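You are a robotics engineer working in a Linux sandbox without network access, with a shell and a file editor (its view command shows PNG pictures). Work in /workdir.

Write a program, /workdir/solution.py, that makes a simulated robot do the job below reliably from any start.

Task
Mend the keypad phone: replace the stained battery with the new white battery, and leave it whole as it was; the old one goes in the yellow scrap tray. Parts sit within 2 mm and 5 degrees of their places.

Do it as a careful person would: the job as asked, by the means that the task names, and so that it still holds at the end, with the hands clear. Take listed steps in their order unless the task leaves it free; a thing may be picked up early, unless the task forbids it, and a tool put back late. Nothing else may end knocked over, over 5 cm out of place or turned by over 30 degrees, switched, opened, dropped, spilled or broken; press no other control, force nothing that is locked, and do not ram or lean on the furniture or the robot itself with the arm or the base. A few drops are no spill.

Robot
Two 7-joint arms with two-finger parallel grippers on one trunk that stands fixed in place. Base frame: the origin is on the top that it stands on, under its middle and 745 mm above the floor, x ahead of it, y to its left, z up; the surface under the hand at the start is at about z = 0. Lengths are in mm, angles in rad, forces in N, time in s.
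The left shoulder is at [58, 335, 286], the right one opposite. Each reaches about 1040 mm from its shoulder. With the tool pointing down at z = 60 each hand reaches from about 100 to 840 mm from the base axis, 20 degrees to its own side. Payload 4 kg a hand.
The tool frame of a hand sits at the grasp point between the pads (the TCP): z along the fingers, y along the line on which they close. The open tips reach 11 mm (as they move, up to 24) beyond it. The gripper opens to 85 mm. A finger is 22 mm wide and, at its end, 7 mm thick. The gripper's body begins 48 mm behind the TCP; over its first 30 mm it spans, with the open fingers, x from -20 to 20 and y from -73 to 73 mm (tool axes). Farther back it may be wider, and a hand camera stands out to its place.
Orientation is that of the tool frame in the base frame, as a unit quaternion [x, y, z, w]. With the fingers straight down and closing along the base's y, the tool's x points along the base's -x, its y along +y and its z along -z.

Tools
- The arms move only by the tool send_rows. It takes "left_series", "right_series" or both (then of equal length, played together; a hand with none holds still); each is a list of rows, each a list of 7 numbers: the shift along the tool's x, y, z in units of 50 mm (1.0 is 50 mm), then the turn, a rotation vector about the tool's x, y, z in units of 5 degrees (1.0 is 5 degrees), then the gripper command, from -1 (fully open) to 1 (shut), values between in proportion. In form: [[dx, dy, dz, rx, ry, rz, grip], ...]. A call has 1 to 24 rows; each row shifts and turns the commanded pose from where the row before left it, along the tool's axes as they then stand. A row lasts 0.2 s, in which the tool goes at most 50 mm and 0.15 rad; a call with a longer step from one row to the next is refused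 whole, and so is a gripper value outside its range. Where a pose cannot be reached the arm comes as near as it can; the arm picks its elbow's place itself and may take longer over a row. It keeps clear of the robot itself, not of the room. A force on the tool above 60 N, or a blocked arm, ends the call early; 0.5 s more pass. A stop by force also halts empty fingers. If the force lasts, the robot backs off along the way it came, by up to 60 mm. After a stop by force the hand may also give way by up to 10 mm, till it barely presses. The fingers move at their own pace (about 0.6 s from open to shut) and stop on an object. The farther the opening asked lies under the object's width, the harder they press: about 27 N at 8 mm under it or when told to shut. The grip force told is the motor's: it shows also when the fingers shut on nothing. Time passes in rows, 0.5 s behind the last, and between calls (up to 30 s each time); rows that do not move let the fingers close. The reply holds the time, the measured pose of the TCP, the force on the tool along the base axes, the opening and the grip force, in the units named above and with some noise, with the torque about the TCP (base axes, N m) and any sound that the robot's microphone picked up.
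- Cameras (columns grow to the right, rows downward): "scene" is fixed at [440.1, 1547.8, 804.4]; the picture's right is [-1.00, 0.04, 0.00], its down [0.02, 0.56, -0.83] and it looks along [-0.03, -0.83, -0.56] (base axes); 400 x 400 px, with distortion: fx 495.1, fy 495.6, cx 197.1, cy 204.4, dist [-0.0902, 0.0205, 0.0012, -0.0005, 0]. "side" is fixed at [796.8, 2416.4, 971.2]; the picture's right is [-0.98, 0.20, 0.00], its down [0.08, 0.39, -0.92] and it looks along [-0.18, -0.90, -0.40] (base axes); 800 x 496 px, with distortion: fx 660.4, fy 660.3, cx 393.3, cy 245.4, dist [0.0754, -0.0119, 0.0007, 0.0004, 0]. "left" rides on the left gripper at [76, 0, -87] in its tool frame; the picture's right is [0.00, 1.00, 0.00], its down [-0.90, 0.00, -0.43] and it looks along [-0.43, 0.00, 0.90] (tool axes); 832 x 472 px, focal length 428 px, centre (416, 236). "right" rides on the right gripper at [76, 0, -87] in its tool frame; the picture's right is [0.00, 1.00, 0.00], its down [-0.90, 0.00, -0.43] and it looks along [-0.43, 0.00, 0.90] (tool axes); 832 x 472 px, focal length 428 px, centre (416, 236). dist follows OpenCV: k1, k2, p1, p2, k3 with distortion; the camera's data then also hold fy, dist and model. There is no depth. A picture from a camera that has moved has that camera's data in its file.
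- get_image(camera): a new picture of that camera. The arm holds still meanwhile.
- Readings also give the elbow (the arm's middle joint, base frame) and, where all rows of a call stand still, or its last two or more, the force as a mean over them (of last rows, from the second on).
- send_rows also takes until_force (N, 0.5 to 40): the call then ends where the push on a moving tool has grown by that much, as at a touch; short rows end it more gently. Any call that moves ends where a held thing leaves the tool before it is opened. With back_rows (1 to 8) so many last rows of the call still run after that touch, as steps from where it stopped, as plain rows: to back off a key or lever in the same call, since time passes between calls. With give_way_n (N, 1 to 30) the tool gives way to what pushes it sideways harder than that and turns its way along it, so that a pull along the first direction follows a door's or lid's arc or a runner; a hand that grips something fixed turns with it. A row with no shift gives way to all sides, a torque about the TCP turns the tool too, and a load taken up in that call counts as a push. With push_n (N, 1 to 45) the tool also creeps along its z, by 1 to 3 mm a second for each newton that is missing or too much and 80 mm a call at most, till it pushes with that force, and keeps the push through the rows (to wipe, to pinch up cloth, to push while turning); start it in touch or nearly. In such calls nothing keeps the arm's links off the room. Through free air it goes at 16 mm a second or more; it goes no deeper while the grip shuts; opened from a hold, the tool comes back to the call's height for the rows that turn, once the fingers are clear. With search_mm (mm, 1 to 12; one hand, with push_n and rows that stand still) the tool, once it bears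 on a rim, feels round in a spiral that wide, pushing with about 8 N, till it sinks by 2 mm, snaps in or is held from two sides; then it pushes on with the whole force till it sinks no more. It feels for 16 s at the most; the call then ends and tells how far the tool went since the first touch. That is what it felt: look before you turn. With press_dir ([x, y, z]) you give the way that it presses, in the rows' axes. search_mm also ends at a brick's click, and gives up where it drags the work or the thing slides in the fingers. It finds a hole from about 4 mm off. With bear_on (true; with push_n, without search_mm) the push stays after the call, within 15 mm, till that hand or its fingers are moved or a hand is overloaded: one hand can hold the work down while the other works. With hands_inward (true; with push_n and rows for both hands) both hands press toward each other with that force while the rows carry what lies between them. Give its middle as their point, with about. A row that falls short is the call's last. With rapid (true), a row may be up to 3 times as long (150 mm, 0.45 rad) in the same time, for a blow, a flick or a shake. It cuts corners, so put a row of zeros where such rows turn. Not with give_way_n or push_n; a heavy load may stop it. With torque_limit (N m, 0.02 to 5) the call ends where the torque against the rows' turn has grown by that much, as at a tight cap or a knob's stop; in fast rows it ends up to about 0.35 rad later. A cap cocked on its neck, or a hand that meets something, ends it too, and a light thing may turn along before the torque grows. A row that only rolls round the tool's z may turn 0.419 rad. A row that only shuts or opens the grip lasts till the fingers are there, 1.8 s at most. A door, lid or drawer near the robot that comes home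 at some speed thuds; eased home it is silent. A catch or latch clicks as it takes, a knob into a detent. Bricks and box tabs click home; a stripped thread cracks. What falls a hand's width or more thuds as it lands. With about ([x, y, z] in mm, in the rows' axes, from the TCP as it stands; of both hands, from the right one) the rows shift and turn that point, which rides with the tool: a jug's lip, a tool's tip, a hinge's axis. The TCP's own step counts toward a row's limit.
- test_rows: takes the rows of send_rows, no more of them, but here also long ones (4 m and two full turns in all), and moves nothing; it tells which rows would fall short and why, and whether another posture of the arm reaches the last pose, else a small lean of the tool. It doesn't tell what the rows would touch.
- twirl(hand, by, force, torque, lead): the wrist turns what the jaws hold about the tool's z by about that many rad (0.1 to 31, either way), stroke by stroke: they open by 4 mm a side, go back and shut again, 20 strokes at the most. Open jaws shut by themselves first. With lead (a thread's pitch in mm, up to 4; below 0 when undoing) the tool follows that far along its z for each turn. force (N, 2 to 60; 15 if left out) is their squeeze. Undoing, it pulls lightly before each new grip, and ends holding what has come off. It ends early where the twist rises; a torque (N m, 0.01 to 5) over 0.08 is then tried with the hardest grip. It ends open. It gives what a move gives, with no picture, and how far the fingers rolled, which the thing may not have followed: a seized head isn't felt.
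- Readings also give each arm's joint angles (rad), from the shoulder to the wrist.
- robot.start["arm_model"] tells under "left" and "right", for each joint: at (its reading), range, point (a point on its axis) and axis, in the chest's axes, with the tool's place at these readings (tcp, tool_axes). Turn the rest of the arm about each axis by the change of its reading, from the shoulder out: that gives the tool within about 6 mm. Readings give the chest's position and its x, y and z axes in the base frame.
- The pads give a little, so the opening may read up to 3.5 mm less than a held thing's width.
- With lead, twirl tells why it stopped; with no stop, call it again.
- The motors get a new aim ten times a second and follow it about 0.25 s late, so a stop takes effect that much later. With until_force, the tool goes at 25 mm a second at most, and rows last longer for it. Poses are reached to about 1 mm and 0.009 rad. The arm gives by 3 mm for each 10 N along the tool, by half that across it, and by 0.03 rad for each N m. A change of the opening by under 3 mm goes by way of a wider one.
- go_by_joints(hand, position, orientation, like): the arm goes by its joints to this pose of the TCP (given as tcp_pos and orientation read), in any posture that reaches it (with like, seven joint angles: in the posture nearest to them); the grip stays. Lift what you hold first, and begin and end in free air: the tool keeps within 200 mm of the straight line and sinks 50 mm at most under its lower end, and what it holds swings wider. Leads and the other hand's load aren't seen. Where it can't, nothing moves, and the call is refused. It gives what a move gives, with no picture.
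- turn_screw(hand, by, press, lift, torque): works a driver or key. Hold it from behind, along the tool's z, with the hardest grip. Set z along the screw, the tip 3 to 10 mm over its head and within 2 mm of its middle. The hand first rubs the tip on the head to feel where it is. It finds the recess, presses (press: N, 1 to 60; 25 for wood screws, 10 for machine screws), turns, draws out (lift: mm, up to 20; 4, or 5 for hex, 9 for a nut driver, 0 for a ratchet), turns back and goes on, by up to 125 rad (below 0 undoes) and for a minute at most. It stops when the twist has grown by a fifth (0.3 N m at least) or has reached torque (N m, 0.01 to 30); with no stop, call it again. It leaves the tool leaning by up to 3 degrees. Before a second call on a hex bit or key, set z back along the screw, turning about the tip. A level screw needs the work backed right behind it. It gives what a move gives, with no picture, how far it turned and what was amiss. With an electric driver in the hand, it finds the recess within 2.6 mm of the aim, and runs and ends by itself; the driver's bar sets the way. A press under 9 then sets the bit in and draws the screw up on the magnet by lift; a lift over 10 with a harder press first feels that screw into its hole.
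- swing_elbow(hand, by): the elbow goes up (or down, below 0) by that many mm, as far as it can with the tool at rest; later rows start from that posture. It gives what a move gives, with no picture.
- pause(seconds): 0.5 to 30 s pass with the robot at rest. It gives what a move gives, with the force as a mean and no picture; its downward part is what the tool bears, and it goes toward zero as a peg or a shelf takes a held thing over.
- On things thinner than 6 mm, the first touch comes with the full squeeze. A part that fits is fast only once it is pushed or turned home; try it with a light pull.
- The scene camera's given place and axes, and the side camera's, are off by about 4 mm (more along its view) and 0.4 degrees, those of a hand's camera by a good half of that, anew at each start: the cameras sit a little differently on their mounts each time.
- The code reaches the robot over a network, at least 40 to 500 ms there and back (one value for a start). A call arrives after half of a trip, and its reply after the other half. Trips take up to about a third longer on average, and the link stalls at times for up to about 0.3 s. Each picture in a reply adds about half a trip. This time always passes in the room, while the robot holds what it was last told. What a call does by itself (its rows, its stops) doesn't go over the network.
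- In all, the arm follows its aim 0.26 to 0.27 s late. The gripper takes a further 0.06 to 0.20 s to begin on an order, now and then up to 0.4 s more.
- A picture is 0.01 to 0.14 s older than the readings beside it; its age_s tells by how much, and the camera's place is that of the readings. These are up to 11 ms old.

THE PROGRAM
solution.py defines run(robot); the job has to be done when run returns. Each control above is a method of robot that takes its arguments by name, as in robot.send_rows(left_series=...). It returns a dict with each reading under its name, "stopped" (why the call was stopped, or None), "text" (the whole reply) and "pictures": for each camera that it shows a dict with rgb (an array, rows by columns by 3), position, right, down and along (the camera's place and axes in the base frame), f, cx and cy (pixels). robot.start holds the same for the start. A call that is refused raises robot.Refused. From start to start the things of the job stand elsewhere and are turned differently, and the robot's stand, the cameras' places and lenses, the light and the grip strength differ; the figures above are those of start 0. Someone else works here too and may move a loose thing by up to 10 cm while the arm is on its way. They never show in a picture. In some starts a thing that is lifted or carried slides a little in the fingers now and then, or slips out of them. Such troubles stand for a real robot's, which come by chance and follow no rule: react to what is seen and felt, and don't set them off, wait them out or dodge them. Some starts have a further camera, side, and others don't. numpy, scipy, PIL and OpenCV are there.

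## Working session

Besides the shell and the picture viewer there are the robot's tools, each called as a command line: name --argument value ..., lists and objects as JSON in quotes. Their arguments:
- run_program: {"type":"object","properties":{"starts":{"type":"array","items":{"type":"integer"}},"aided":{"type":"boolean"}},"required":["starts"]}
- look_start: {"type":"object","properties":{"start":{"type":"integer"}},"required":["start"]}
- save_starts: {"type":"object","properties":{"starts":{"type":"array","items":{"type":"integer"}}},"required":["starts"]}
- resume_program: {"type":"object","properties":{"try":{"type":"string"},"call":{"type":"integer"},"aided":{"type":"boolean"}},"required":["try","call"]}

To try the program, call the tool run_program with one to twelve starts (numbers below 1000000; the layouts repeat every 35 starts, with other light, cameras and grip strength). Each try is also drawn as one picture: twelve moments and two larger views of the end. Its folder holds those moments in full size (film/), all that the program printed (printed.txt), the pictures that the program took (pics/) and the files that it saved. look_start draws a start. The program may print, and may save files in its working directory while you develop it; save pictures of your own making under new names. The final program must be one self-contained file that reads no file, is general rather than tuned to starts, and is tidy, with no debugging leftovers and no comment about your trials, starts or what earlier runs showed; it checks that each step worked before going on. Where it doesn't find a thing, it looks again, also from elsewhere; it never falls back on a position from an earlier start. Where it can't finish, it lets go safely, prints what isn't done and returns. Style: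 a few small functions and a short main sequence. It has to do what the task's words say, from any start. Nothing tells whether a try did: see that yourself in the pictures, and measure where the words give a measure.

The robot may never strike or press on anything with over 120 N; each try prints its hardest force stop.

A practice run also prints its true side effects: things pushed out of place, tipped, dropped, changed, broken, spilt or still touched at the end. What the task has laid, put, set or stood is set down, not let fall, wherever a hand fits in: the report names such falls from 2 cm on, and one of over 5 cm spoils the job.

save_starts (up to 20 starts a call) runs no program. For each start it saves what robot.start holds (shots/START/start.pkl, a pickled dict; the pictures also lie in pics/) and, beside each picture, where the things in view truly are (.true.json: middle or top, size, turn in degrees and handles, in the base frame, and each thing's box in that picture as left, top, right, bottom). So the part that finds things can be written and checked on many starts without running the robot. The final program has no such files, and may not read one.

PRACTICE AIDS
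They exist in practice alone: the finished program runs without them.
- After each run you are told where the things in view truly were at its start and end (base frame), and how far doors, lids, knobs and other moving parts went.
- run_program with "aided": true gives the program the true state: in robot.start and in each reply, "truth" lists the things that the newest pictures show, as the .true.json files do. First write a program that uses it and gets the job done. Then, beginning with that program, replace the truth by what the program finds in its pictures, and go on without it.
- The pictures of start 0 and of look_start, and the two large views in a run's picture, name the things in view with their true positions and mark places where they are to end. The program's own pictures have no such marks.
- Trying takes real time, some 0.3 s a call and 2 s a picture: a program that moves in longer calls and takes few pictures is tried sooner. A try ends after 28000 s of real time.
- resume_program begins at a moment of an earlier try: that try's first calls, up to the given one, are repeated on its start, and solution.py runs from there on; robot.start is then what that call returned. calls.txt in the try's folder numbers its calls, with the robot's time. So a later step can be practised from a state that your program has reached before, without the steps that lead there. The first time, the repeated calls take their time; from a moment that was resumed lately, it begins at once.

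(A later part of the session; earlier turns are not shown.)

```bash
cd /workdir && cat build.sh && cat src/a_vision.py
```

```text
#!/bin/bash
cd /workdir
if [ "$1" = final ]; then cat src/a_vision.py src/b_job.py > solution.py; else cat src/a_vision.py src/b_job.py src/z_dev.py > solution.py; fi
python3 -c "import ast;ast.parse(open('solution.py').read())" && wc -l solution.py
"""Change the keypad phone's battery: cover off, old battery into the tray, new battery in, cover on.

Lengths are in mm, angles in rad, poses are 4 x 4 matrices in the base frame. A thing's pose has its
origin in the middle of its top face, z up and x toward its marked end (the lens, the contacts).
"""
from collections import namedtuple

import cv2
import numpy as np
from scipy.optimize import least_squares
from scipy.spatial.transform import Rotation

BLACK, GREY, WHITE, GOLD, BROWN = (30, 30, 30), (110, 110, 110), (200, 200, 200), (180, 145, 60), (60, 42, 28)

# Marks on a thing's face: middle (x, y), half sizes, shape and colour.
OVAL, BOX = 2, 20
LENS = [(40, 0, 4.9, 4.9, OVAL, WHITE), (40, 0, 3.3, 3.3, OVAL, BLACK)]
CONTACTS = [(22, 0, 4, 17, BOX, BLACK)] + [(24.5, y, 1.5, 1.3, BOX, GOLD) for y in (-13, -9, -5)]
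STAINS = [(-12.8, 4.8, 10.5, 9.3, OVAL, BROWN), (-2.3, 8.3, 6, 5.3, OVAL, BROWN), (-12.7, 3, 3.7, 3, OVAL, (105, 135, 115))]

# tints: mixes of red, green and blue in which the thing is brighter than what it may lie on
# band: the length of the black band at a battery's contacts
Thing = namedtuple("Thing", "name length width height corner colour tints marks band", defaults=((), 0))
COVER = Thing("cover", 106, 46, 7, 8, (160, 45, 40), [(1, -1, 0)], LENS)
HOLDER = Thing("holder", 170, 90, 13, 8, BLACK, [(-.33, -.33, -.33)])
REST = Thing("battery rest", 84, 60, 13, 5, (55, 85, 115), [(-1, 0, 1)])
TRAY = Thing("tray", 110, 130, 28, 10, (170, 135, 25), [(0, 1, -1)])
NEW = Thing("white battery", 52, 34, 6, 1, WHITE, [(.4, .3, .3)], CONTACTS, 8)
OLD = Thing("stained battery", 52, 34, 6, 1, (115, 100, 68), [(0, 1, 0), (0, 1, -1), (0, -1, 1)], CONTACTS + STAINS, 8)

# Which of a pose's x, y, z, roll, pitch and yaw a fit may change.
FLAT, LEVEL, HELD, LOOSE = [0, 1, 5], [0, 1, 2, 5], [0, 1, 2, 4, 5], [0, 1, 2, 3, 4, 5]
# How far from the guess a fit looks for edges, round by round.
NEAR, FAR = (4, 2, 1), (8, 4, 2, 1)
GRAIN = .4      # the size of a cell in a picture of a thing's print


# ---------------------------------------------------------------- geometry

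def motion(x=0., y=0., z=0., roll=0., pitch=0., yaw=0.):
    pose = np.eye(4)
    pose[:3, :3] = Rotation.from_rotvec([roll, pitch, yaw]).as_matrix()
    pose[:3, 3] = x, y, z
    return pose


def between(a, b):
    """Shift and rotation vector that lead from pose a to pose b, in a's axes."""
    step = np.linalg.inv(a) @ b
    return np.r_[step[:3, 3], Rotation.from_matrix(step[:3, :3]).as_rotvec()]


def carry(pose, points):
    return points @ pose[:3, :3].T + pose[:3, 3]


def yaw_of(pose):
    return np.arctan2(pose[1, 0], pose[0, 0])


def tip_reach(gap):
    """How far the fingertips stand beyond the TCP; they swing outward as they shut."""
    return np.interp(gap, [0, 34, 46, 60, 85], [24.2, 23.1, 21.6, 19., 10.8])


def tool_pose(reply, hand):
    turn = Rotation.from_quat(reply[hand + "_orientation"]).as_rotvec()
    return motion(*reply[hand + "_tcp_pos"], *turn)


# ---------------------------------------------------------------- seeing

class View:
    """One picture, white-balanced and free of distortion, with the place of its camera."""

    def __init__(self, reply, camera, mount=np.eye(4)):
        picture = reply["pictures"][camera]
        self.lens = np.array([[picture["f"], 0, picture["cx"]],
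                              [0, picture.get("fy", picture["f"]), picture["cy"]], [0, 0, 1.]])
        rgb = np.array(picture["rgb"], np.float32)
        if "dist" in picture:
            rgb = cv2.undistort(rgb, self.lens, np.array(picture["dist"], float))
        some = rgb[::4, ::4].reshape(-1, 3) + 1
        grey = some[(some.min(1) > .55 * some.max(1)) & (some.mean(1) > np.median(some))]
        self.rgb = cv2.GaussianBlur(rgb, (0, 0), .7) * (128 / np.median(grey, 0))
        self.camera = np.eye(4)
        self.camera[:3] = np.transpose([picture[key] for key in ("right", "down", "along", "position")])
        self.camera = self.camera @ mount
        if camera in ("left", "right"):
            self.tool, self.gap = tool_pose(reply, camera), reply[camera + "_finger_gap"]

    def project(self, points, mount=np.eye(4)):
        rays = carry(np.linalg.inv(self.camera @ mount), points) @ self.lens.T
        return rays[:, :2] / rays[:, 2:]

    def colours(self, pixels):
        return cv2.remap(self.rgb, np.float32(pixels), None, cv2.INTER_CUBIC, borderMode=cv2.BORDER_REPLICATE)

    def shows(self, points):
        """Which points lie in a hand camera's picture and not behind the fingers."""
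        eye, ends = np.split(carry(np.linalg.inv(self.tool), np.vstack([self.camera[:3, 3], points])), [1])
        x, y, z = (eye + np.linspace(.1, 1, 60)[:, None, None] * (ends - eye)).T
        hidden = ((abs(x) < 13) & (abs(y) > self.gap / 2 - 2) & (z < tip_reach(self.gap) + 1)).any(1)
        pixels = self.project(points)
        return ~hidden & (pixels > 3).all(1) & (pixels < np.array(self.rgb.shape[1::-1]) - 4).all(1)

    def plan(self, image, frame, radius, step):
        """The image seen from above, as it falls on the frame's xy plane; columns are x, rows y."""
        grid = np.array([[step, 0, -radius], [0, step, -radius], [0, 0, 0], [0, 0, 1.]])
        warp = self.lens @ (np.linalg.inv(self.camera) @ frame @ grid)[:3]
        cells = np.arange(int(2 * radius / step) + 1)
        plan = cv2.warpPerspective(image, warp, (len(cells),) * 2, flags=cv2.WARP_INVERSE_MAP | cv2.INTER_LINEAR)
        plan[np.add.outer(warp[2, 1] * cells, warp[2, 0] * cells) + warp[2, 2] < 1] = 0
        return plan


def outline(thing):
    """Points round the thing's tinted face, their outward normals and the depth of the wall below each."""
    back, front = -thing.length / 2, thing.length / 2 - thing.band
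    radius, side = thing.corner, thing.width / 2 - thing.corner
    centres = np.array([[front - radius, side], [back + radius, side], [back + radius, -side], [front - radius, -side]])
    marks = []
    for i in range(4):
        marks += [(*centres[i], (i + t) * np.pi / 2) for t in np.linspace(0, 1, radius // 2 + 2)[1:-1]]
        count = int(np.linalg.norm(centres[i] - centres[(i + 1) % 4]) * 10 / thing.width ** .8)
        marks += [(*p, (i + 1) * np.pi / 2) for p in np.linspace(centres[i], centres[(i + 1) % 4], count // 2 + 2)[1:-1]]
    x, y, angle = np.transpose(marks)
    normals = np.c_[np.cos(angle), np.sin(angle), 0 * angle]
    points = np.c_[x, y, 0 * x] + radius * normals
    walls = np.where((normals[:, 0] > .9) & (thing.band > 0), 0., thing.height)
    if thing.marks is LENS:
        x, y, radius = LENS[0][:3]
        angle = np.linspace(0, 2 * np.pi, 20, endpoint=False)
        ring = np.c_[np.cos(angle), np.sin(angle), 0 * angle]
        points = np.vstack([points, ring * radius + [x, y, 0]])
        normals, walls = np.vstack([normals, -ring]), np.r_[walls, 0 * angle]
    return points, normals, walls


def edges(view, thing, pose, reach):
    """Find the tint's steepest fall within reach (mm) of each visible outline point.

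    Returns the points, the pixels found for them, the directions searched and each find's
    tolerance in pixels, which is wide where a wall shows and infinite where there is no edge.
    """
    points, normals, walls = outline(thing)
    eye = carry(np.linalg.inv(pose), view.camera[None, :3, 3])
    tops = view.project(carry(pose, points))
    points[:, 2] -= walls * (((eye - points) * normals).sum(1) > 0)
    pixels = view.project(carry(pose, points))
    along = view.project(carry(pose, points + np.cross([0, 0, 1], normals))) - pixels
    scale = np.linalg.norm(along, axis=1, keepdims=True)
    across = along[:, ::-1] * [-1, 1] / scale
    span = max(3, reach * np.median(scale))
    offsets = np.arange(-span, span + .1, .25)
    samples = pixels[:, None] + offsets[:, None] * across[:, None]
    slope = cv2.GaussianBlur(4 * np.gradient(view.colours(samples), axis=1), (9, 1), 2)
    fall = (-slope @ np.transpose(thing.tints)).max(2)
    peak = np.argmax(fall * (1 - .5 * (offsets / span) ** 2), 1)
    crest = np.clip(fall - .6 * fall[np.arange(len(peak)), peak, None], 1e-9, None) * (abs(offsets - offsets[peak, None]) < 2)
    found = pixels + (crest @ offsets / crest.sum(1))[:, None] * across
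    tolerance = np.where(fall.max(1) > 2.5, 1 + abs(((tops - pixels) * across).sum(1)), np.inf)
    seen = view.shows(carry(pose, points))
    return points[seen], found[seen], across[seen], tolerance[seen]


def misses(view, pose, marks, mount=np.eye(4)):
    points, found, across, tolerance = marks
    return ((view.project(carry(pose, points), mount) - found) * across).sum(1) / tolerance


def fit(views, thing, pose, free, reaches=FAR):
    """Lay the thing's outline on its edges; returns the pose and the share of the outline that matches."""
    for reach in reaches:
        marks = [edges(view, thing, pose, reach) for view in views]
        if min(len(mark[0]) for mark in marks) < 20:
            return pose, 0.

        def moved(change):
            return pose @ motion(*(change @ np.eye(6)[free] * [1, 1, 1, .02, .02, .02]))

        def residuals(change):
            return np.concatenate([misses(v, moved(change), m) for v, m in zip(views, marks)] + [.1 * change])

        pose = moved(least_squares(residuals, np.zeros(len(free)), loss="cauchy", f_scale=reach / 2, ftol=1e-4).x)
    return pose, min(np.mean((abs(misses(v, pose, m)) < 1) & np.isfinite(m[3])) for v, m in zip(views, marks))


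def painted(thing, step, margin):
    """A grid (x, y) over the thing's face and a margin round it, and the colours that belong there."""
    counts = (round((size / 2 + margin) / step) for size in (thing.length, thing.width))
    x, y = np.meshgrid(*(step * np.arange(-count, count + 1) for count in counts))
    face = np.where(((abs(x) < thing.length / 2) & (abs(y) < thing.width / 2))[..., None], thing.colour, GREY)
    for mark_x, mark_y, half_x, half_y, shape, colour in thing.marks:
        face[((x - mark_x) / half_x) ** shape + ((y - mark_y) / half_y) ** shape < 1] = colour
    return x, y, np.float32(face)


def likeness(views, thing, pose, marks_only=False):
    """How well what the views show at this pose correlates with the thing's face."""
    x, y, face = painted(thing, 1, -1)
    used = (face != thing.colour).any(2) | (not marks_only)
    points = carry(pose, np.dstack([x, y, 0 * x])[used])
    seen = np.mean([view.colours(view.project(points)[None]) for view in views], 0)
    return np.corrcoef(face[used].ravel(), seen.ravel())[0, 1]


def right_way_round(views, thing, pose):
    """The pose, or the one turned half round on the same face, whichever has the marks where they show."""
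    ways = [pose, pose @ motion(-thing.band, yaw=np.pi)]
    return max(ways, key=lambda way: likeness(views, thing, way, True)) if thing.marks else pose


def fine_print(view, thing, pose, margin=0):
    """The fine detail that the view shows on the thing's face and a margin round it, free of shadows."""
    x, y, _ = painted(thing, GRAIN, margin - 1)
    pixels = view.project(carry(pose, np.dstack([x, y, 0 * x]).reshape(-1, 3))).reshape(*x.shape, 2)
    shade = np.log(view.colours(pixels).clip(0).mean(2) + 20)
    return shade - cv2.GaussianBlur(shade, (0, 0), 3)


def follow(view, thing, guess, known):
    """The pose near the guess at which the view shows the held thing's known print, or None."""
    def peak(pose, margin):
        scores = cv2.matchTemplate(fine_print(view, thing, pose, margin), known, cv2.TM_CCOEFF_NORMED)
        _, score, _, cell = cv2.minMaxLoc(scores)
        return score, pose @ motion(*np.multiply(cell, GRAIN) - margin)

    starts = [guess @ motion(z=z, pitch=pitch) for z in (-3, 0) for pitch in np.linspace(-.4, .4, 9)]
    _, pose = max((peak(start, 12) for start in starts), key=lambda find: find[0])
    probes = np.eye(6)[HELD] * [.2, .2, .2, .005, .005, .005]
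    for _ in range(12):
        slopes = [fine_print(view, thing, pose @ motion(*probe)) - fine_print(view, thing, pose @ motion(*-probe))
                  for probe in probes]
        parts = np.reshape(slopes + [fine_print(view, thing, pose)], (len(probes) + 1, -1))
        *step, gain = np.linalg.lstsq(parts.T, known.ravel(), rcond=None)[0]
        pose = pose @ motion(*2 * np.array(step) @ probes / max(gain, .3))
    return pose if peak(pose, 0)[0] > .75 else None


def search(views, thing, middle, radius, slack):
    """Level poses within radius of middle where two of the views look like the thing: the best, and the best elsewhere."""
    step, tint = max(thing.width / 20, radius / 250), np.float32(thing.tints[0])
    # The stained battery may be lighter or darker than its ground, so only its print counts.
    template = painted(thing, step, -1 if thing is OLD else 3 * step)[2] @ tint
    template = (template - template.mean()) / template.std() / template.size
    images, finds = [view.rgb @ tint for view in views], []
    for yaw in np.radians(np.arange(0, 360 if thing.band else 180, 6)):
        frame, scores = motion(*middle, yaw=yaw), []
        for view, image in zip(views, images):
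            plan = view.plan(image, frame, radius, step)
            variance = cv2.blur(plan ** 2, template.shape[::-1]) - cv2.blur(plan, template.shape[::-1]) ** 2
            score = cv2.filter2D(plan, -1, template) / np.sqrt(np.maximum(variance, 0) + 100)
            scores.append(.2 * score + .8 * cv2.dilate(score, np.ones((2 * round(slack / step) + 1,) * 2)))
        score = np.sort(scores, 0)[-2:].sum(0)
        for _ in range(2):
            _, peak, _, cell = cv2.minMaxLoc(score)
            finds.append((peak, frame @ motion(*np.multiply(cell, step) - radius)))
            cv2.circle(score, cell, round(thing.width / step), -2, cv2.FILLED)
    poses = [pose for _, pose in sorted(finds, key=lambda find: -find[0])]
    return poses[0], next(pose for pose in poses if np.linalg.norm((pose - poses[0])[:2, 3]) > .9 * thing.width)
```

```bash
cd /workdir && cat src/b_job.py
```

```text
def tilt_of(pose):
    return np.arccos(np.clip(pose[2, 2], -1, 1))


def levelled(pose):
    return motion(*pose[:3, 3], yaw=yaw_of(pose))


def raised(pose, by):
    return motion(z=by) @ pose


def measure(views, thing, guess):
    """The thing's pose near the guess, or None where the views don't show it there; a level one is preferred."""
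    best, least = None, .65
    for start, free in ((levelled(guess), LEVEL), (guess, LOOSE)):
        for reaches in (NEAR, FAR):
            pose, match = fit(views, thing, start, free, reaches) if least < 1 else (None, 0)
            if match > least and tilt_of(pose) < .8 and right_way_round(views, thing, pose) is pose:
                best, least = pose, match + .04
    return best if best is not None and np.linalg.norm(between(guess, best)[:2]) < 25 else None


def confirm(views, thing, guess):
    """The thing's pose near a rough guess if two views show its outline and its marks there, else None."""
    views = [view for view in views if view.shows(carry(guess, outline(thing)[0])).mean() > .7]
    for start in (fit(views, thing, guess, LEVEL)[0], guess) if len(views) > 1 else ():
        pose = measure(views, thing, right_way_round(views, thing, start))
        if pose is None:
            continue
        if not thing.marks or likeness(views, thing, pose) > .7 and likeness(views, thing, pose, True) > .35:
            return pose
    return None


def recognise(views, thing, middle, radius):
    """The thing's pose within radius of middle and at about its height, or None."""
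    for rise in (0, 18, -14):
        for guess in search(views, thing, middle + [0, 0, rise], radius, 4):
            pose = confirm(views, thing, guess)
            if pose is not None and -22 < pose[2, 3] - middle[2] < 35:
                return pose
    return None


def calibrate(views, things, poses):
    """The hand camera's offset from its given place, and the things' poses, from views taken all round."""
    mount = np.eye(4)
    for reach in (8, 4, 2, 1, 1):
        marks = [[edges(view, thing, pose, reach) for view in views] for thing, pose in zip(things, poses)]

        def moved(change):
            return (motion(*change[:3], *change[3:6] * .01),
                    [pose @ motion(*c[:3], yaw=c[3] * .02) for pose, c in zip(poses, change[6:].reshape(-1, 4))])

        def residuals(change):
            offset, tried = moved(change)
            return np.concatenate([misses(view, pose, mark, offset) for pose, seen in zip(tried, marks)
                                   for view, mark in zip(views, seen)] + [.1 * change])

        change = least_squares(residuals, np.zeros(6 + 4 * len(things)), loss="cauchy", f_scale=reach / 2, ftol=1e-4).x
        offset, poses = moved(change)
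        mount = mount @ offset
        for view in views:
            view.camera = view.camera @ offset
    return mount, poses


def free_spot(views, holder, shoulder):
    """A pose on the bare table, beside the holder, with room for the cover and the fingers."""
    step, radius = 2, 300
    frame = raised(holder, -HOLDER.height)
    x, y = np.meshgrid(*[np.arange(-radius, radius + 1, step)] * 2)
    beside = (np.maximum(abs(x) - HOLDER.length / 2, abs(y) - HOLDER.width / 2) // 15 == 1)
    bare = np.zeros(x.shape, bool)
    for view in views:
        plan = np.log(view.plan(view.rgb, frame, radius, step) + 5)
        off = plan - np.median(plan[beside], 0)
        relief = cv2.morphologyEx(plan.mean(2), cv2.MORPH_GRADIENT, np.ones((3, 3)))
        plain = (np.ptp(off, axis=2) < .22) & (abs(off.mean(2)) < .5) & (relief < .12)
        _, patches = cv2.connectedComponents(plain.astype(np.uint8), connectivity=4)
        bare |= plain & (patches == np.bincount(patches[beside & plain], minlength=1).argmax())
    room = step * cv2.distanceTransform(np.pad(bare, 1).astype(np.uint8), cv2.DIST_L2, 5)[1:-1, 1:-1]
    room = cv2.erode(room, np.ones((1, 31)))
    inward = carry(np.linalg.inv(frame), shoulder[None])[0]
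    worth = np.minimum(room, 70) - .05 * np.hypot(x, y) - .03 * np.hypot(x - inward[0], y - inward[1])
    best = worth.argmax()
    if room.flat[best] < 38:
        raise Unfinished("found no free place on the table for the cover")
    return frame @ motion(x.flat[best], y.flat[best], COVER.height)


# ---------------------------------------------------------------- moving

BAY = motion(-9, 0, -1.5)       # the battery's top in the frame of the closed cover
OVERVIEW = 320                  # TCP height at which the hand clears everything on the bench
WRIST, ARM_REACH = 310, 715     # TCP to wrist; the most from shoulder to wrist
GRIP_DEPTH = 5                  # fingertips under a gripped thing's top
SQUEEZE = 12                    # opening asked under a thing's width, for the full grip
NUDGES = [(0, 0)] * 3 + [(.8, 0), (-.8, 0), (0, .8), (0, -.8), (1.5, 0), (-1.5, 0), (0, 0)]


class Unfinished(Exception):
    """A step that could not be done."""


class Arm:
    """One arm with its gripper and camera."""

    def __init__(self, robot, hand):
        self.robot, self.hand = robot, hand
        self.shoulder = np.add(robot.start["chest position"], robot.start["arm_model"][hand]["point"][1])
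        self.mount, self.opening, self.heard, self.readings = np.eye(4), 85, [], {}
        self.read(robot.start)
        self.aim = self.pose

    def read(self, reply):
        self.readings.update(reply)
        self.pose, self.gap = tool_pose(self.readings, self.hand), self.readings[self.hand + "_finger_gap"]
        self.heard += [line for line in reply["text"].splitlines() if line.startswith("heard")]
        return self.readings

    def look(self):
        return View(self.read(self.robot.get_image(camera=self.hand)), self.hand, self.mount)

    def send(self, steps, **options):
        rows = [[*map(float, step / ([50] * 3 + [np.radians(5)] * 3)), 1 - 2 * self.opening / 85] for step in steps]
        return self.read(self.robot.send_rows(**{self.hand + "_series": rows}, **options))["stopped"]

    def open_to(self, opening):
        self.opening = opening
        if self.send([np.zeros(6)]):
            self.aim = self.pose

    def holds(self, thing):
        return self.opening == thing.width - SQUEEZE and abs(self.gap - thing.width) < 4

    def outward(self, place):
        return np.arctan2(*(place - self.shoulder)[1::-1])

    def reaches(self, pose):
        return np.linalg.norm(pose[:3, 3] - WRIST * pose[:3, 2] - self.shoulder) < ARM_REACH

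    def path(self, goal, pace):
        """Poses on the straight way to the goal; the wrist turns the way round that its range allows."""
        def heading(pose):
            outward = self.outward(pose[:3, 3])
            return outward + (yaw_of(pose) - outward + np.pi) % (2 * np.pi) - np.pi

        turn, shift = heading(goal) - heading(self.aim), goal[:3, 3] - self.aim[:3, 3]
        lean = between(self.aim, motion(yaw=-turn) @ goal)[3:]
        count = int(max(np.linalg.norm(shift) / pace, (abs(turn) + np.linalg.norm(lean)) / .14)) + 1
        start = motion(*-self.aim[:3, 3]) @ self.aim
        return [motion(*self.aim[:3, 3] + t * shift, yaw=t * turn) @ start @ motion(0, 0, 0, *t * lean)
                for t in np.linspace(0, 1, count + 1)]

    def move(self, goal, pace=35, **options):
        """Go straight to the goal at pace mm a row; False if the arm was stopped on the way."""
        path = self.path(goal, pace)
        steps = [between(a, b) for a, b in zip(path, path[1:])]
        for first in range(0, len(steps), 24):
            if self.send(steps[first:first + 24], **options):
                self.aim = self.pose
                return False
        # The joints stick a little; after a slow move, the next one makes up half of what is left.
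        self.aim = goal @ motion(*between(goal, self.pose) / 2) if pace < 5 else goal
        return True

    def travel(self, goal, pace=35):
        """Go to the goal with the level part of the way at the greater of the two heights."""
        rise = goal[2, 3] - self.aim[2, 3]
        corner = raised(self.aim, rise) if rise > 0 else raised(goal, -rise)
        return (abs(rise) < 3 or self.move(corner, pace)) and self.move(goal, pace)

    def feel(self, goal, force=3, pace=1.5):
        """Creep to the goal; False if something was touched first."""
        return self.move(goal, pace, until_force=force)

    def settle(self, goal):
        for _ in range(5):
            if np.abs(between(goal, self.pose)[:3]).max() < .7 or not self.feel(goal, 5):
                break


def pointing_down(pose, pitch=0.):
    """The tool pose at this place with its camera toward the pose's x; pitch leans the wrist away from it."""
    return pose @ motion(pitch=-pitch) @ motion(roll=np.pi)


def grip_pose(arm, thing, pose):
    """Where the tool grips the thing's long sides, leaning as far as it must to reach."""
    side = np.sign(np.cos(yaw_of(pose) - arm.outward(pose[:3, 3])))
    for lean in np.radians(np.arange(0, 41, 2)):
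        tips = motion(-side * min(20 * lean, 8), 0, 11 * np.sin(lean) - GRIP_DEPTH)
        grip = pointing_down(pose @ tips, side * lean) @ motion(z=-tip_reach(thing.width))
        if arm.reaches(raised(grip, 50)):
            break
    return grip


# ---------------------------------------------------------------- the job

class Job:
    """The repair, with what is known of the bench so far."""

    def __init__(self, robot):
        views = [View(robot.start, camera) for camera in robot.start["pictures"]]
        self.guess = search(views, COVER, (450, 0, 38), 900, 12)[0]
        self.arm = Arm(robot, "left" if self.guess[1, 3] > 0 else "right")

    def viewpoints(self, middle):
        """Tool poses to look from: straight up from where the hand is, then round about the middle."""
        arm = self.arm
        x, y, z = arm.aim[:3, 3]
        for height in np.arange(z + 60, OVERVIEW, 70):
            yield pointing_down(motion(x, y, height, yaw=yaw_of(arm.aim)), .35)
        frame = motion(*middle[:2], OVERVIEW, yaw=arm.outward(middle))
        for ahead, aside in ((-60, 0), (40, 0), (-10, 90), (-10, -90), (-160, 90), (-160, -90), (130, 90), (130, -90)):
            place = frame @ motion(ahead, aside)
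            while not arm.reaches(pointing_down(place, .35)):
                place = motion(*.05 * (arm.shoulder - place[:3, 3])[:2]) @ place
            yield pointing_down(place, .35)

    def find(self, thing, middle, radius=180):
        views = []
        for viewpoint in self.viewpoints(middle):
            self.arm.travel(viewpoint)
            views = views[-2:] + [self.arm.look()]
            pose = recognise(views, thing, middle, radius) if len(views) > 1 else None
            if pose is not None:
                return pose
        raise Unfinished(f"could not find the {thing.name}")

    def survey(self):
        """Find the phone, the tray and the new battery, and true up the hand camera on the phone."""
        arm, middle = self.arm, self.guess[:3, 3]
        arm.move(raised(arm.aim, max(0, OVERVIEW - arm.aim[2, 3])))
        for _ in range(3):
            cover = levelled(self.find(COVER, middle, 350))
            views = []
            for height, turn, pitch in ((120, 0, .4), (85, .9, 0), (85, -.9, 0), (70, 0, -.25), (60, 0, .1)):
                arm.travel(pointing_down(cover @ motion(z=height, yaw=turn), pitch))
                views.append(arm.look())
            mount, poses = calibrate(views, (COVER, HOLDER), (cover, raised(cover, -25)))
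            if fit(views, COVER, poses[0], FLAT, (1,))[1] > .7 and np.abs(mount[:3, 3]).max() < 12:
                break
        else:
            raise Unfinished("could not measure the phone")
        arm.mount = arm.mount @ mount
        self.cover, self.holder = poses
        self.cover_seat = np.linalg.inv(self.holder) @ self.cover
        self.table = self.holder[2, 3] - HOLDER.height
        views = []
        for ahead in (100, 40, -30, -100):
            arm.travel(pointing_down(motion(*self.cover[:2, 3], OVERVIEW, yaw=yaw_of(self.cover)) @ motion(ahead), .35))
            views.append(arm.look())
        self.spot = free_spot(views, self.holder, arm.shoulder)
        self.tray, self.new = (self.sight(views, thing, height) for thing, height in ((TRAY, 28), (NEW, 19)))
        self.rest = self.new

    def sight(self, views, thing, height):
        middle = np.r_[self.holder[:2, 3], self.table + height]
        pose = recognise(views, thing, middle, 400)
        return self.find(thing, middle, 450) if pose is None else pose

    def find_again(self, thing, pose):
        return self.find(thing, np.r_[pose[:2, 3], self.table + max(thing.height, 20)])

    def locate(self, thing, guess):
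        pose = measure([self.arm.look()], thing, guess)
        return self.find_again(thing, guess) if pose is None else pose

    def close_in(self, thing, pose):
        """Bring the open fingers round the thing, looking on the way; its pose, or None if it isn't there."""
        arm, views = self.arm, []
        arm.travel(grip_pose(arm, thing, pose @ motion(z=50)))
        for height, pace, leeway in ((14, 4.5, 25), (0, 2.5, 3)):
            views.append(arm.look())
            seen = measure(views, thing, pose)
            if seen is None or np.linalg.norm(between(pose, seen)[:2]) > leeway:
                return None
            pose = seen
            if not arm.feel(grip_pose(arm, thing, pose @ motion(z=height)), 4, pace):
                break
        arm.settle(grip_pose(arm, thing, pose))
        view = arm.look()
        seen, self.print = measure([view], thing, pose), fine_print(view, thing, pose)
        return pose if seen is not None and np.linalg.norm(between(pose, seen)[:2]) < 3 else None

    def lift(self, thing, pose):
        """Grip the thing and lift it just over the phone's height; its pose in the tool's frame, or None."""
        arm = self.arm
        arm.open_to(thing.width - SQUEEZE)
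        held = np.linalg.inv(arm.pose) @ pose
        if arm.holds(thing):
            arm.feel(raised(arm.aim, 7), 20, 2)
            arm.move(raised(arm.aim, max(3, self.carry_height(thing) - (arm.aim @ held)[2, 3])), 12)
        if arm.holds(thing):
            return held
        arm.open_to(thing.width + 14)
        return None

    def drag_clear(self, thing, pose):
        """Slide a hemmed-in thing away from its neighbours, with the shut fingertips on its top."""
        arm = self.arm
        others = [(HOLDER, self.holder), (TRAY, self.tray), (REST, self.rest), (COVER, self.cover)]

        def room(shift):
            points = carry(shift @ pose, outline(thing)[0])
            return min((abs(carry(np.linalg.inv(place), points)[:, :2]) - [other.length / 2, other.width / 2]).max(1).min()
                       for other, place in others if other is not thing)

        shift = max((motion(25 * np.cos(way), 25 * np.sin(way)) for way in np.radians(np.arange(0, 360, 20))), key=room)
        tips = grip_pose(arm, thing, pose) @ motion(z=tip_reach(thing.width) - tip_reach(0) - GRIP_DEPTH)
        arm.open_to(0)
        arm.travel(raised(tips, 15))
        if not arm.feel(raised(tips, -6)):
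            arm.move(shift @ arm.aim, 2.5, push_n=4)
            arm.aim = arm.pose
        arm.move(raised(arm.aim, 30), 10)
        arm.open_to(thing.width + 14)

    def pick(self, thing, pose):
        """Take the thing, with the fingers closer to it or after dragging it clear where they meet something."""
        arm, bumps = self.arm, 0
        for _ in range(10):
            arm.open_to(thing.width + (14, 7)[bumps % 2])
            seen = self.close_in(thing, pose)
            blocked = seen is not None and np.abs(between(grip_pose(arm, thing, seen), arm.pose)[:3]).max() > 2
            held = None if seen is None or blocked else self.lift(thing, seen)
            if held is not None:
                return held
            arm.move(raised(arm.aim, 20), 10)
            bumps += blocked
            if blocked and bumps % 2 == 0:
                self.drag_clear(thing, seen)
            pose = seen if blocked and bumps % 2 else self.find_again(thing, pose)
        raise Unfinished(f"could not pick up the {thing.name}")

    def carry_height(self, thing):
        return (self.holder @ self.cover_seat)[2, 3] + 9 + thing.height

    def bring(self, thing, held, place):
        """Carry the held thing to over the place; False if it was lost on the way."""
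        goal = raised(place, self.carry_height(thing) - place[2, 3]) @ np.linalg.inv(held)
        for _ in range(2):
            if self.arm.holds(thing) and self.arm.travel(goal, 20):
                break
        return self.arm.holds(thing)

    def set_down(self, thing, goal):
        """Lower the tool toward the goal till the thing bears on something, and let go."""
        arm = self.arm
        if arm.aim[2, 3] < goal[2, 3] + 10 or arm.feel(raised(goal, 7), 3, 4.5):
            arm.feel(raised(goal, -8))
        self.let_go(thing)

    def let_go(self, thing):
        self.arm.open_to(thing.width + 12)
        self.arm.move(raised(self.arm.aim, 40), 15)

    def find_holder(self):
        """Look for the holder anew, and take over its place if it has been moved."""
        pose = levelled(self.find(HOLDER, self.holder[:3, 3]))
        pose = min(pose, pose @ motion(yaw=np.pi), key=lambda way: abs(between(self.holder, way)[5]))
        if np.linalg.norm(between(self.holder, pose)[[0, 1, 5]] * [1, 1, 50]) > 1.5:
            self.holder = raised(pose, self.holder[2, 3] - pose[2, 3])

    def holder_stands(self, view):
        pose, match = fit([view], HOLDER, self.holder, FLAT, NEAR)
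        return match > .45 and np.linalg.norm(between(self.holder, pose)[:2]) < 5

    def in_hand(self, view, thing, held):
        """The held thing's pose in the tool's frame as the view shows it, since it may have slid."""
        guess = view.tool @ held
        pose = measure([view], thing, guess) if thing is COVER else follow(view, thing, guess, self.print)
        return held if pose is None else np.linalg.inv(view.tool) @ pose

    def insert(self, thing, held, seat):
        """Lower the held thing into its seat (a pose in the holder's frame), press it home and let go; True if it sits."""
        arm, sunk = self.arm, False
        if not self.bring(thing, held, self.holder @ seat):
            return False
        if not self.holder_stands(arm.look()):
            self.find_holder()
            self.bring(thing, held, self.holder @ seat)
        for nudge in NUDGES:
            view = arm.look()
            if not arm.holds(thing):
                return False
            held = self.in_hand(view, thing, held)
            goal = self.holder @ seat @ motion(*nudge) @ np.linalg.inv(held)
            arm.feel(raised(goal, 10), 3, 2.5) and arm.feel(raised(goal, 7.5)) and arm.feel(raised(goal, -2), 3, 1)
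            sunk = arm.pose[2, 3] - goal[2, 3] < 3.4
            if sunk:
                arm.feel(raised(goal, -7), 12, 1)
                break
            arm.move(raised(arm.aim, 6), 2)
        if arm.holds(thing):
            self.set_down(thing, arm.aim)
        if not sunk:
            self.find_holder()
            return False
        return self.is_seated(thing, self.holder @ seat)

    def is_seated(self, thing, seat):
        pose = measure([self.arm.look()], thing, seat)
        if pose is None:
            return False
        off = between(seat, pose)
        return np.linalg.norm(off[:2]) < 1.8 and off[2] < 1.8 and np.linalg.norm(off[3:]) < .04

    def transfer(self, thing, pose, put):
        """Pick the thing and put it, anew from wherever it ends up, till put says that it is in place."""
        for _ in range(8):
            held = self.pick(thing, pose)
            if put(held):
                return
            pose = self.find_again(thing, self.arm.pose @ held)
        raise Unfinished(f"could not put the {thing.name} in its place")

    def lay_cover_aside(self, held):
        if not self.bring(COVER, held, self.spot):
            return False
        self.set_down(COVER, self.spot @ np.linalg.inv(held))
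        self.cover = self.locate(COVER, self.spot)
        return self.cover[2, 3] < self.table + COVER.height + 4

    def over_tray(self, held):
        """The old battery's pose on the tray's floor, once the hand has carried it there and seen the tray."""
        for _ in range(4):
            place = motion(*self.tray[:2, 3], self.table + 4 + OLD.height, yaw=yaw_of(self.arm.aim @ held))
            if not self.bring(OLD, held, place):
                return None
            seen, match = fit([self.arm.look()], TRAY, self.tray, FLAT)
            if match > .5 and np.linalg.norm(between(self.tray, seen)[:2]) < 8:
                return place
            self.tray = levelled(self.find_again(TRAY, self.tray))
        raise Unfinished("could not bring the stained battery over the tray")

    def scrap_old(self, held):
        place = self.over_tray(held)
        if place is None:
            battery = self.find_again(OLD, self.arm.pose @ held)
        else:
            self.set_down(OLD, place @ np.linalg.inv(held))
            battery = self.locate(OLD, place)
        self.tray = levelled(self.locate(TRAY, self.tray))
        x, y, z = between(self.tray, battery)[:3]
        return abs(x) < TRAY.length / 2 and abs(y) < TRAY.width / 2 and z < -10

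    def fit_new(self, held):
        return self.insert(NEW, held, self.cover_seat @ BAY)

    def fit_cover(self, held):
        self.arm.heard.clear()
        seated = self.insert(COVER, held, self.cover_seat)
        latch = [sound for sound in self.arm.heard if "snap" in sound or "pop" in sound]
        return seated and bool(latch) and latch[-1].rfind("snap") > latch[-1].rfind("pop")

    def withdraw(self):
        """Set down whatever is still held and take the hand clear."""
        arm = self.arm
        for thing in (COVER, NEW):
            if arm.holds(thing):
                self.set_down(thing, raised(arm.aim, 25 - arm.aim[2, 3]))
        arm.move(raised(arm.aim, max(0, 180 - arm.aim[2, 3])))
        arm.open_to(85)


def run(robot):
    job = Job(robot)
    steps = [("find the phone and the parts", job.survey),
             ("take the cover off", lambda: job.transfer(COVER, job.cover, job.lay_cover_aside)),
             ("put the stained battery in the tray",
              lambda: job.transfer(OLD, job.holder @ job.cover_seat @ BAY, job.scrap_old)),
             ("fit the white battery", lambda: job.transfer(NEW, job.new, job.fit_new)),
             ("snap the cover on", lambda: job.transfer(COVER, job.cover, job.fit_cover))]
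    try:
        while steps:
            steps[0][1]()
            print("done:", steps.pop(0)[0])
    except (Unfinished, robot.Refused) as reason:
        print(f"stopped: {reason}; not done: " + ", ".join(name for name, _ in steps))
    job.withdraw()
```

```bash
cd /workdir && cat src/z_dev.py src/y_drop.py src/y_resume.py dev.py scan.py; ls runs | tail -30
```

```text
# ================= development logging (not part of the final program)
import pickle as _pk, time as _tm, traceback as _tb, sys as _sys, re as _re
np.set_printoptions(precision=2, suppress=True, linewidth=220)
_LOG = open('log.txt', 'w', buffering=1)
_print = print
def _log(*a):
    _print(*a, file=_LOG)
def print(*a):
    _log(*a)
    if not str(a[0]).startswith('done'): _print(*a)
def _show(p):
    return None if p is None else np.r_[p[:3,3], np.degrees(Rotation.from_matrix(p[:3,:3]).as_euler('xyz'))]
def _s(p):
    return '[' + ' '.join(f'{x:.2f}' for x in _show(p)) + ']'
_N = {'call': 0, 'truth': {}}
_NAMES = {'cover':'red battery cover','holder':'iron phone holder','tray':'scrap tray','white battery':'white battery','stained battery':'stained battery','battery in the tray':'stained battery'}
def _tr(thing):
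    t = _N['truth'].get(_NAMES[thing.name])
    return '' if t is None else f"TRUE {t['centre']} {t.get('yaw')} {t.get('tilt')}"
_read = Arm.read
def _read2(self, reply):
    r = _read(self, reply)
    self.last = dict(r)
    for t in reply.get('truth') or []:
        if 'centre' in t: _N['truth'][t['name']] = t
    return r
Arm.read = _read2
def _who():
    return '<'.join(f.name for f in _tb.extract_stack()[::-1] if not f.name.startswith('_') and f.name not in ('<lambda>','run','transfer','<genexpr>','<module>','main','move'))[:48]
_send = Arm.send
def _send2(self, steps, **o):
    r = _send(self, steps, **o); _N['call'] += 1
    ex = [_re.sub(r'\(\w+ hand\): the force on the tool changed.*', 'TOUCH', l)[:130] for l in self.last['text'].split('\n') if not l.startswith(('left','right','chest','time','stops so far'))]
    p = _show(self.pose); p[3] = (p[3] + 360) % 360 - 180
    _log(f"  {_N['call']} t{self.last['time']} {_who()} n{len(steps)}", ' '.join(f'{x:.1f}' for x in p), 'f', round(float(np.linalg.norm(self.last[self.hand+'_contact_force']))), 'gap', self.gap, ex or '')
    return r
Arm.send = _send2
_look = Arm.look
def _look2(self):
    v = _look(self); _N['call'] += 1; v.n = _N['call']
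    r = self.last
    _pk.dump({'reply': {k: r[k] for k in r if k != 'pictures'}, 'pic': {k: x for k, x in r['pictures'][self.hand].items() if k != 'rgb'}, 'mount': self.mount, 'hand': self.hand, 'who': _who()}, open(f"v{_N['call']:03d}.pkl", 'wb'))
    _log(f"  {_N['call']} LOOK {_who()}", r['text'] if r['text'] != 'taken' else '')
    return v
Arm.look = _look2
_fit = fit
def fit(views, thing, pose, free, *a):
    p, m = _fit(views, thing, pose, free, *a)
    _log(f"     FIT {thing.name} {[getattr(v,'n',0) for v in views]} free{len(free)} match {m:.2f}", _s(p), _tr(thing))
    return p, m
_cal = calibrate
def calibrate(*a):
    m, ps = _cal(*a); _log('     CAL', _s(m), [_s(p) for p in ps]); return m, ps
_spot = free_spot
def free_spot(v, h, s):
    p = _spot(v, h, s); _log('     SPOT', _s(p), between(h, p)[:2]); return p
_inh = Job.in_hand
def _inh2(self, view, thing, held):
    h = _inh(self, view, thing, held); _log('     INHAND', thing.name, _s(h @ motion(roll=np.pi)), 'was', _s(held @ motion(roll=np.pi))); return h
Job.in_hand = _inh2
_seat = Job.is_seated
def _seat2(self, thing, seat):
    r = _seat(self, thing, seat); _log('     SEATED', thing.name, r, _s(seat)); return r
Job.is_seated = _seat2


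# ---- practice harness: lets go of each part once, somewhere on its carry
_rng = np.random.default_rng(int(_tm.time() * 1000) % 2**31)
_bring, _transfer = Job.bring, Job.transfer
def _transfer2(self, thing, pose, put):
    self.drop_next = True
    return _transfer(self, thing, pose, put)
def _bring2(self, thing, held, place):
    if self.drop_next:
        self.drop_next = False
        arm = self.arm
        goal = raised(place, self.carry_height(thing) - place[2, 3]) @ np.linalg.inv(held)
        path = arm.path(goal, 20)
        steps = [between(a, b) for a, b in zip(path, path[1:])][:24]
        k = int(_rng.integers(0, max(1, len(steps) - 1)))
        steps = steps[:k + 3]
        rows = [[*map(float, s / ([50] * 3 + [np.radians(5)] * 3)), 1 - 2 * (arm.opening if i < k else thing.width + 8) / 85] for i, s in enumerate(steps)]
        r = arm.read(arm.robot.send_rows(**{arm.hand + "_series": rows})); _N['call'] += 1
        arm.aim = arm.pose
        arm.open_to(arm.opening)
        _log('     DROPPED', thing.name, k, len(path) - 1)
    return _bring(self, thing, held, place)
Job.bring, Job.transfer = _bring2, _transfer2


def run(robot):
    job = Job.__new__(Job)
    st = dict(robot.start)
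    job.arm = Arm.__new__(Arm); a = job.arm
    a.robot, a.hand, a.shoulder = robot, 'left', np.array([58., 335, 286])
    a.mount, a.opening, a.heard, a.readings = motion(.82, 2.16, -.02, *np.radians([.06, -.21, .08])), 48, [], {}
    a.read(robot.pause(seconds=.5)); a.aim = a.pose
    job.holder = motion(463.01, 519.91, 13.92, yaw=np.radians(44.76))
    job.cover_seat = np.linalg.inv(job.holder) @ motion(463.05, 520.01, 39.06, yaw=np.radians(44.77))
    job.table = .92
    job.cover = job.spot = motion(345.87, 575.56, 7.92, yaw=np.radians(44.76))
    job.tray = motion(325.24, 396.39, 28, yaw=np.radians(44.75))
    job.rest = motion(466.43, 668.15, 19.66, yaw=np.radians(58))
    job.new = motion(448, 612, 9, yaw=np.radians(29))
    job.transfer(NEW, job.new, job.fit_new)
    job.transfer(COVER, job.cover, job.fit_cover)
    job.withdraw()
import glob, pickle, os, numpy as np, cv2
from PIL import Image
exec(open('/workdir/src/a_vision.py').read())
exec(open('/workdir/src/b_job.py').read())
np.set_printoptions(precision=2, suppress=True, linewidth=220)
def show(p):
    return None if p is None else np.r_[p[:3,3], np.degrees(Rotation.from_matrix(p[:3,:3]).as_euler('xyz'))]
def files(run):
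    d = '/workdir/runs/' + run.rstrip('/')
    vs = sorted(glob.glob(d+'/v*.pkl'))
    ps = sorted(p for p in glob.glob(d+'/pics/*.png') if not os.path.basename(p).startswith('000'))
    return {int(os.path.basename(v)[1:-4]): (v, p) for v, p in zip(vs, ps)}
def load(run, n, mount=None):
    v, p = files(run)[n]
    m = pickle.load(open(v,'rb'))
    rgb = np.array(Image.open(p).convert('RGB'))
    view = View({**m['reply'], 'pictures': {m['hand']: {**m['pic'], 'rgb': rgb}}}, m['hand'], m['mount'] if mount is None else mount)
    view.raw, view.meta, view.n = rgb, m, n
    return view
def draw(view, items=(), scale=1):
    im = cv2.resize(view.raw, None, fx=scale, fy=scale, interpolation=cv2.INTER_CUBIC)
    for thing, pose in items:
        for u in view.project(carry(pose, outline(thing)[0])):
            cv2.circle(im, (int((u[0]+.5)*scale), int((u[1]+.5)*scale)), 1, (0,255,0), -1)
    cv2.putText(im, str(view.n), (5,20), 0, .7, (255,255,0), 2)
    return im
def sheet(ims, out, cols=2, scale=1):
    ims = [cv2.resize(i, None, fx=scale, fy=scale, interpolation=cv2.INTER_AREA if scale<1 else cv2.INTER_CUBIC) for i in ims]
    h = max(i.shape[0] for i in ims); w = max(i.shape[1] for i in ims)
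    M = np.zeros((h*((len(ims)+cols-1)//cols), w*cols, 3), np.uint8)
    for k,i in enumerate(ims): M[k//cols*h:k//cols*h+i.shape[0], k%cols*w:k%cols*w+i.shape[1]] = i
    Image.fromarray(M).save(out)
def views(run, ns, out='/workdir/v1.png', cols=2, scale=1):
    sheet([draw(load(run, n)) for n in ns], out, cols, scale)
import sys, glob, re
for d in sorted(glob.glob(f'runs/{sys.argv[1]}_start*'), key=lambda d: int(d.split('start')[1])):
    L = open(d+'/log.txt').read().split('\n'); out = []; last = ''; fa = False; n = 0
    for l in L:
        m = re.match(r'\s+(\d+) ', l)
        if m: n = m[1]
        if 'find_again' in l and not fa: out.append(f'{n}:AGAIN')
        if m: fa = 'find_again' in l
        if 'left the tool' in l: out.append(f'{n}:LOST')
        if 'stopped' in l and 'TOUCH' not in l and 'left the tool' not in l: out.append(f'{n}:' + l[l.find('stopped'):][:90])
        if 'TOUCH' in l and ('close_in' in l or 'feel<pick' in l): out.append(f'{n}:TOUCH-pick')
        if 'heard' in l:
            h = re.findall(r"heard: ([^']*)", l)
            if h not in (['pop'], ['snap']): out.append(f'{n}:{h}')
        if 'short' in l: out.append(f'{n}:short')
        if 'INHAND' in l:
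            a, b = [[float(x) for x in g.split()] for g in re.findall(r'\[(.*?)\]', l)]
            big = max(abs(x-y) for x, y in zip(a, b)) > 1.6
            out.append(f"{n}:in-{l.split()[1][0]}" + (f"(slid {[round(x-y,1) for x,y in zip(a,b)]})" if big else ''))
        if 'DROPPED' in l: out.append(f'{n}:DROP-' + l.split()[1][0])
        if 'open_to<drag_clear' in l and 'gap 0' in l: out.append(f'{n}:DRAG')
        if 'SEATED' in l and 'False' in l: out.append(f'{n}:NOTSEATED')
        if l.startswith('done'): out.append('|')
    print(d.split('start')[1], ' '.join(out), f'[{n}]')
013_start4
013_start5
013_start7
013_start8
013_start9
014_start1
014_start11
014_start14
014_start15
014_start16
014_start17
014_start18
014_start19
014_start2
014_start20
014_start3
014_start9
015_start20
016_start21
016_start22
016_start23
016_start24
016_start26
016_start27
016_start28
016_start29
016_start30
016_start31
016_start32
016_start33
```

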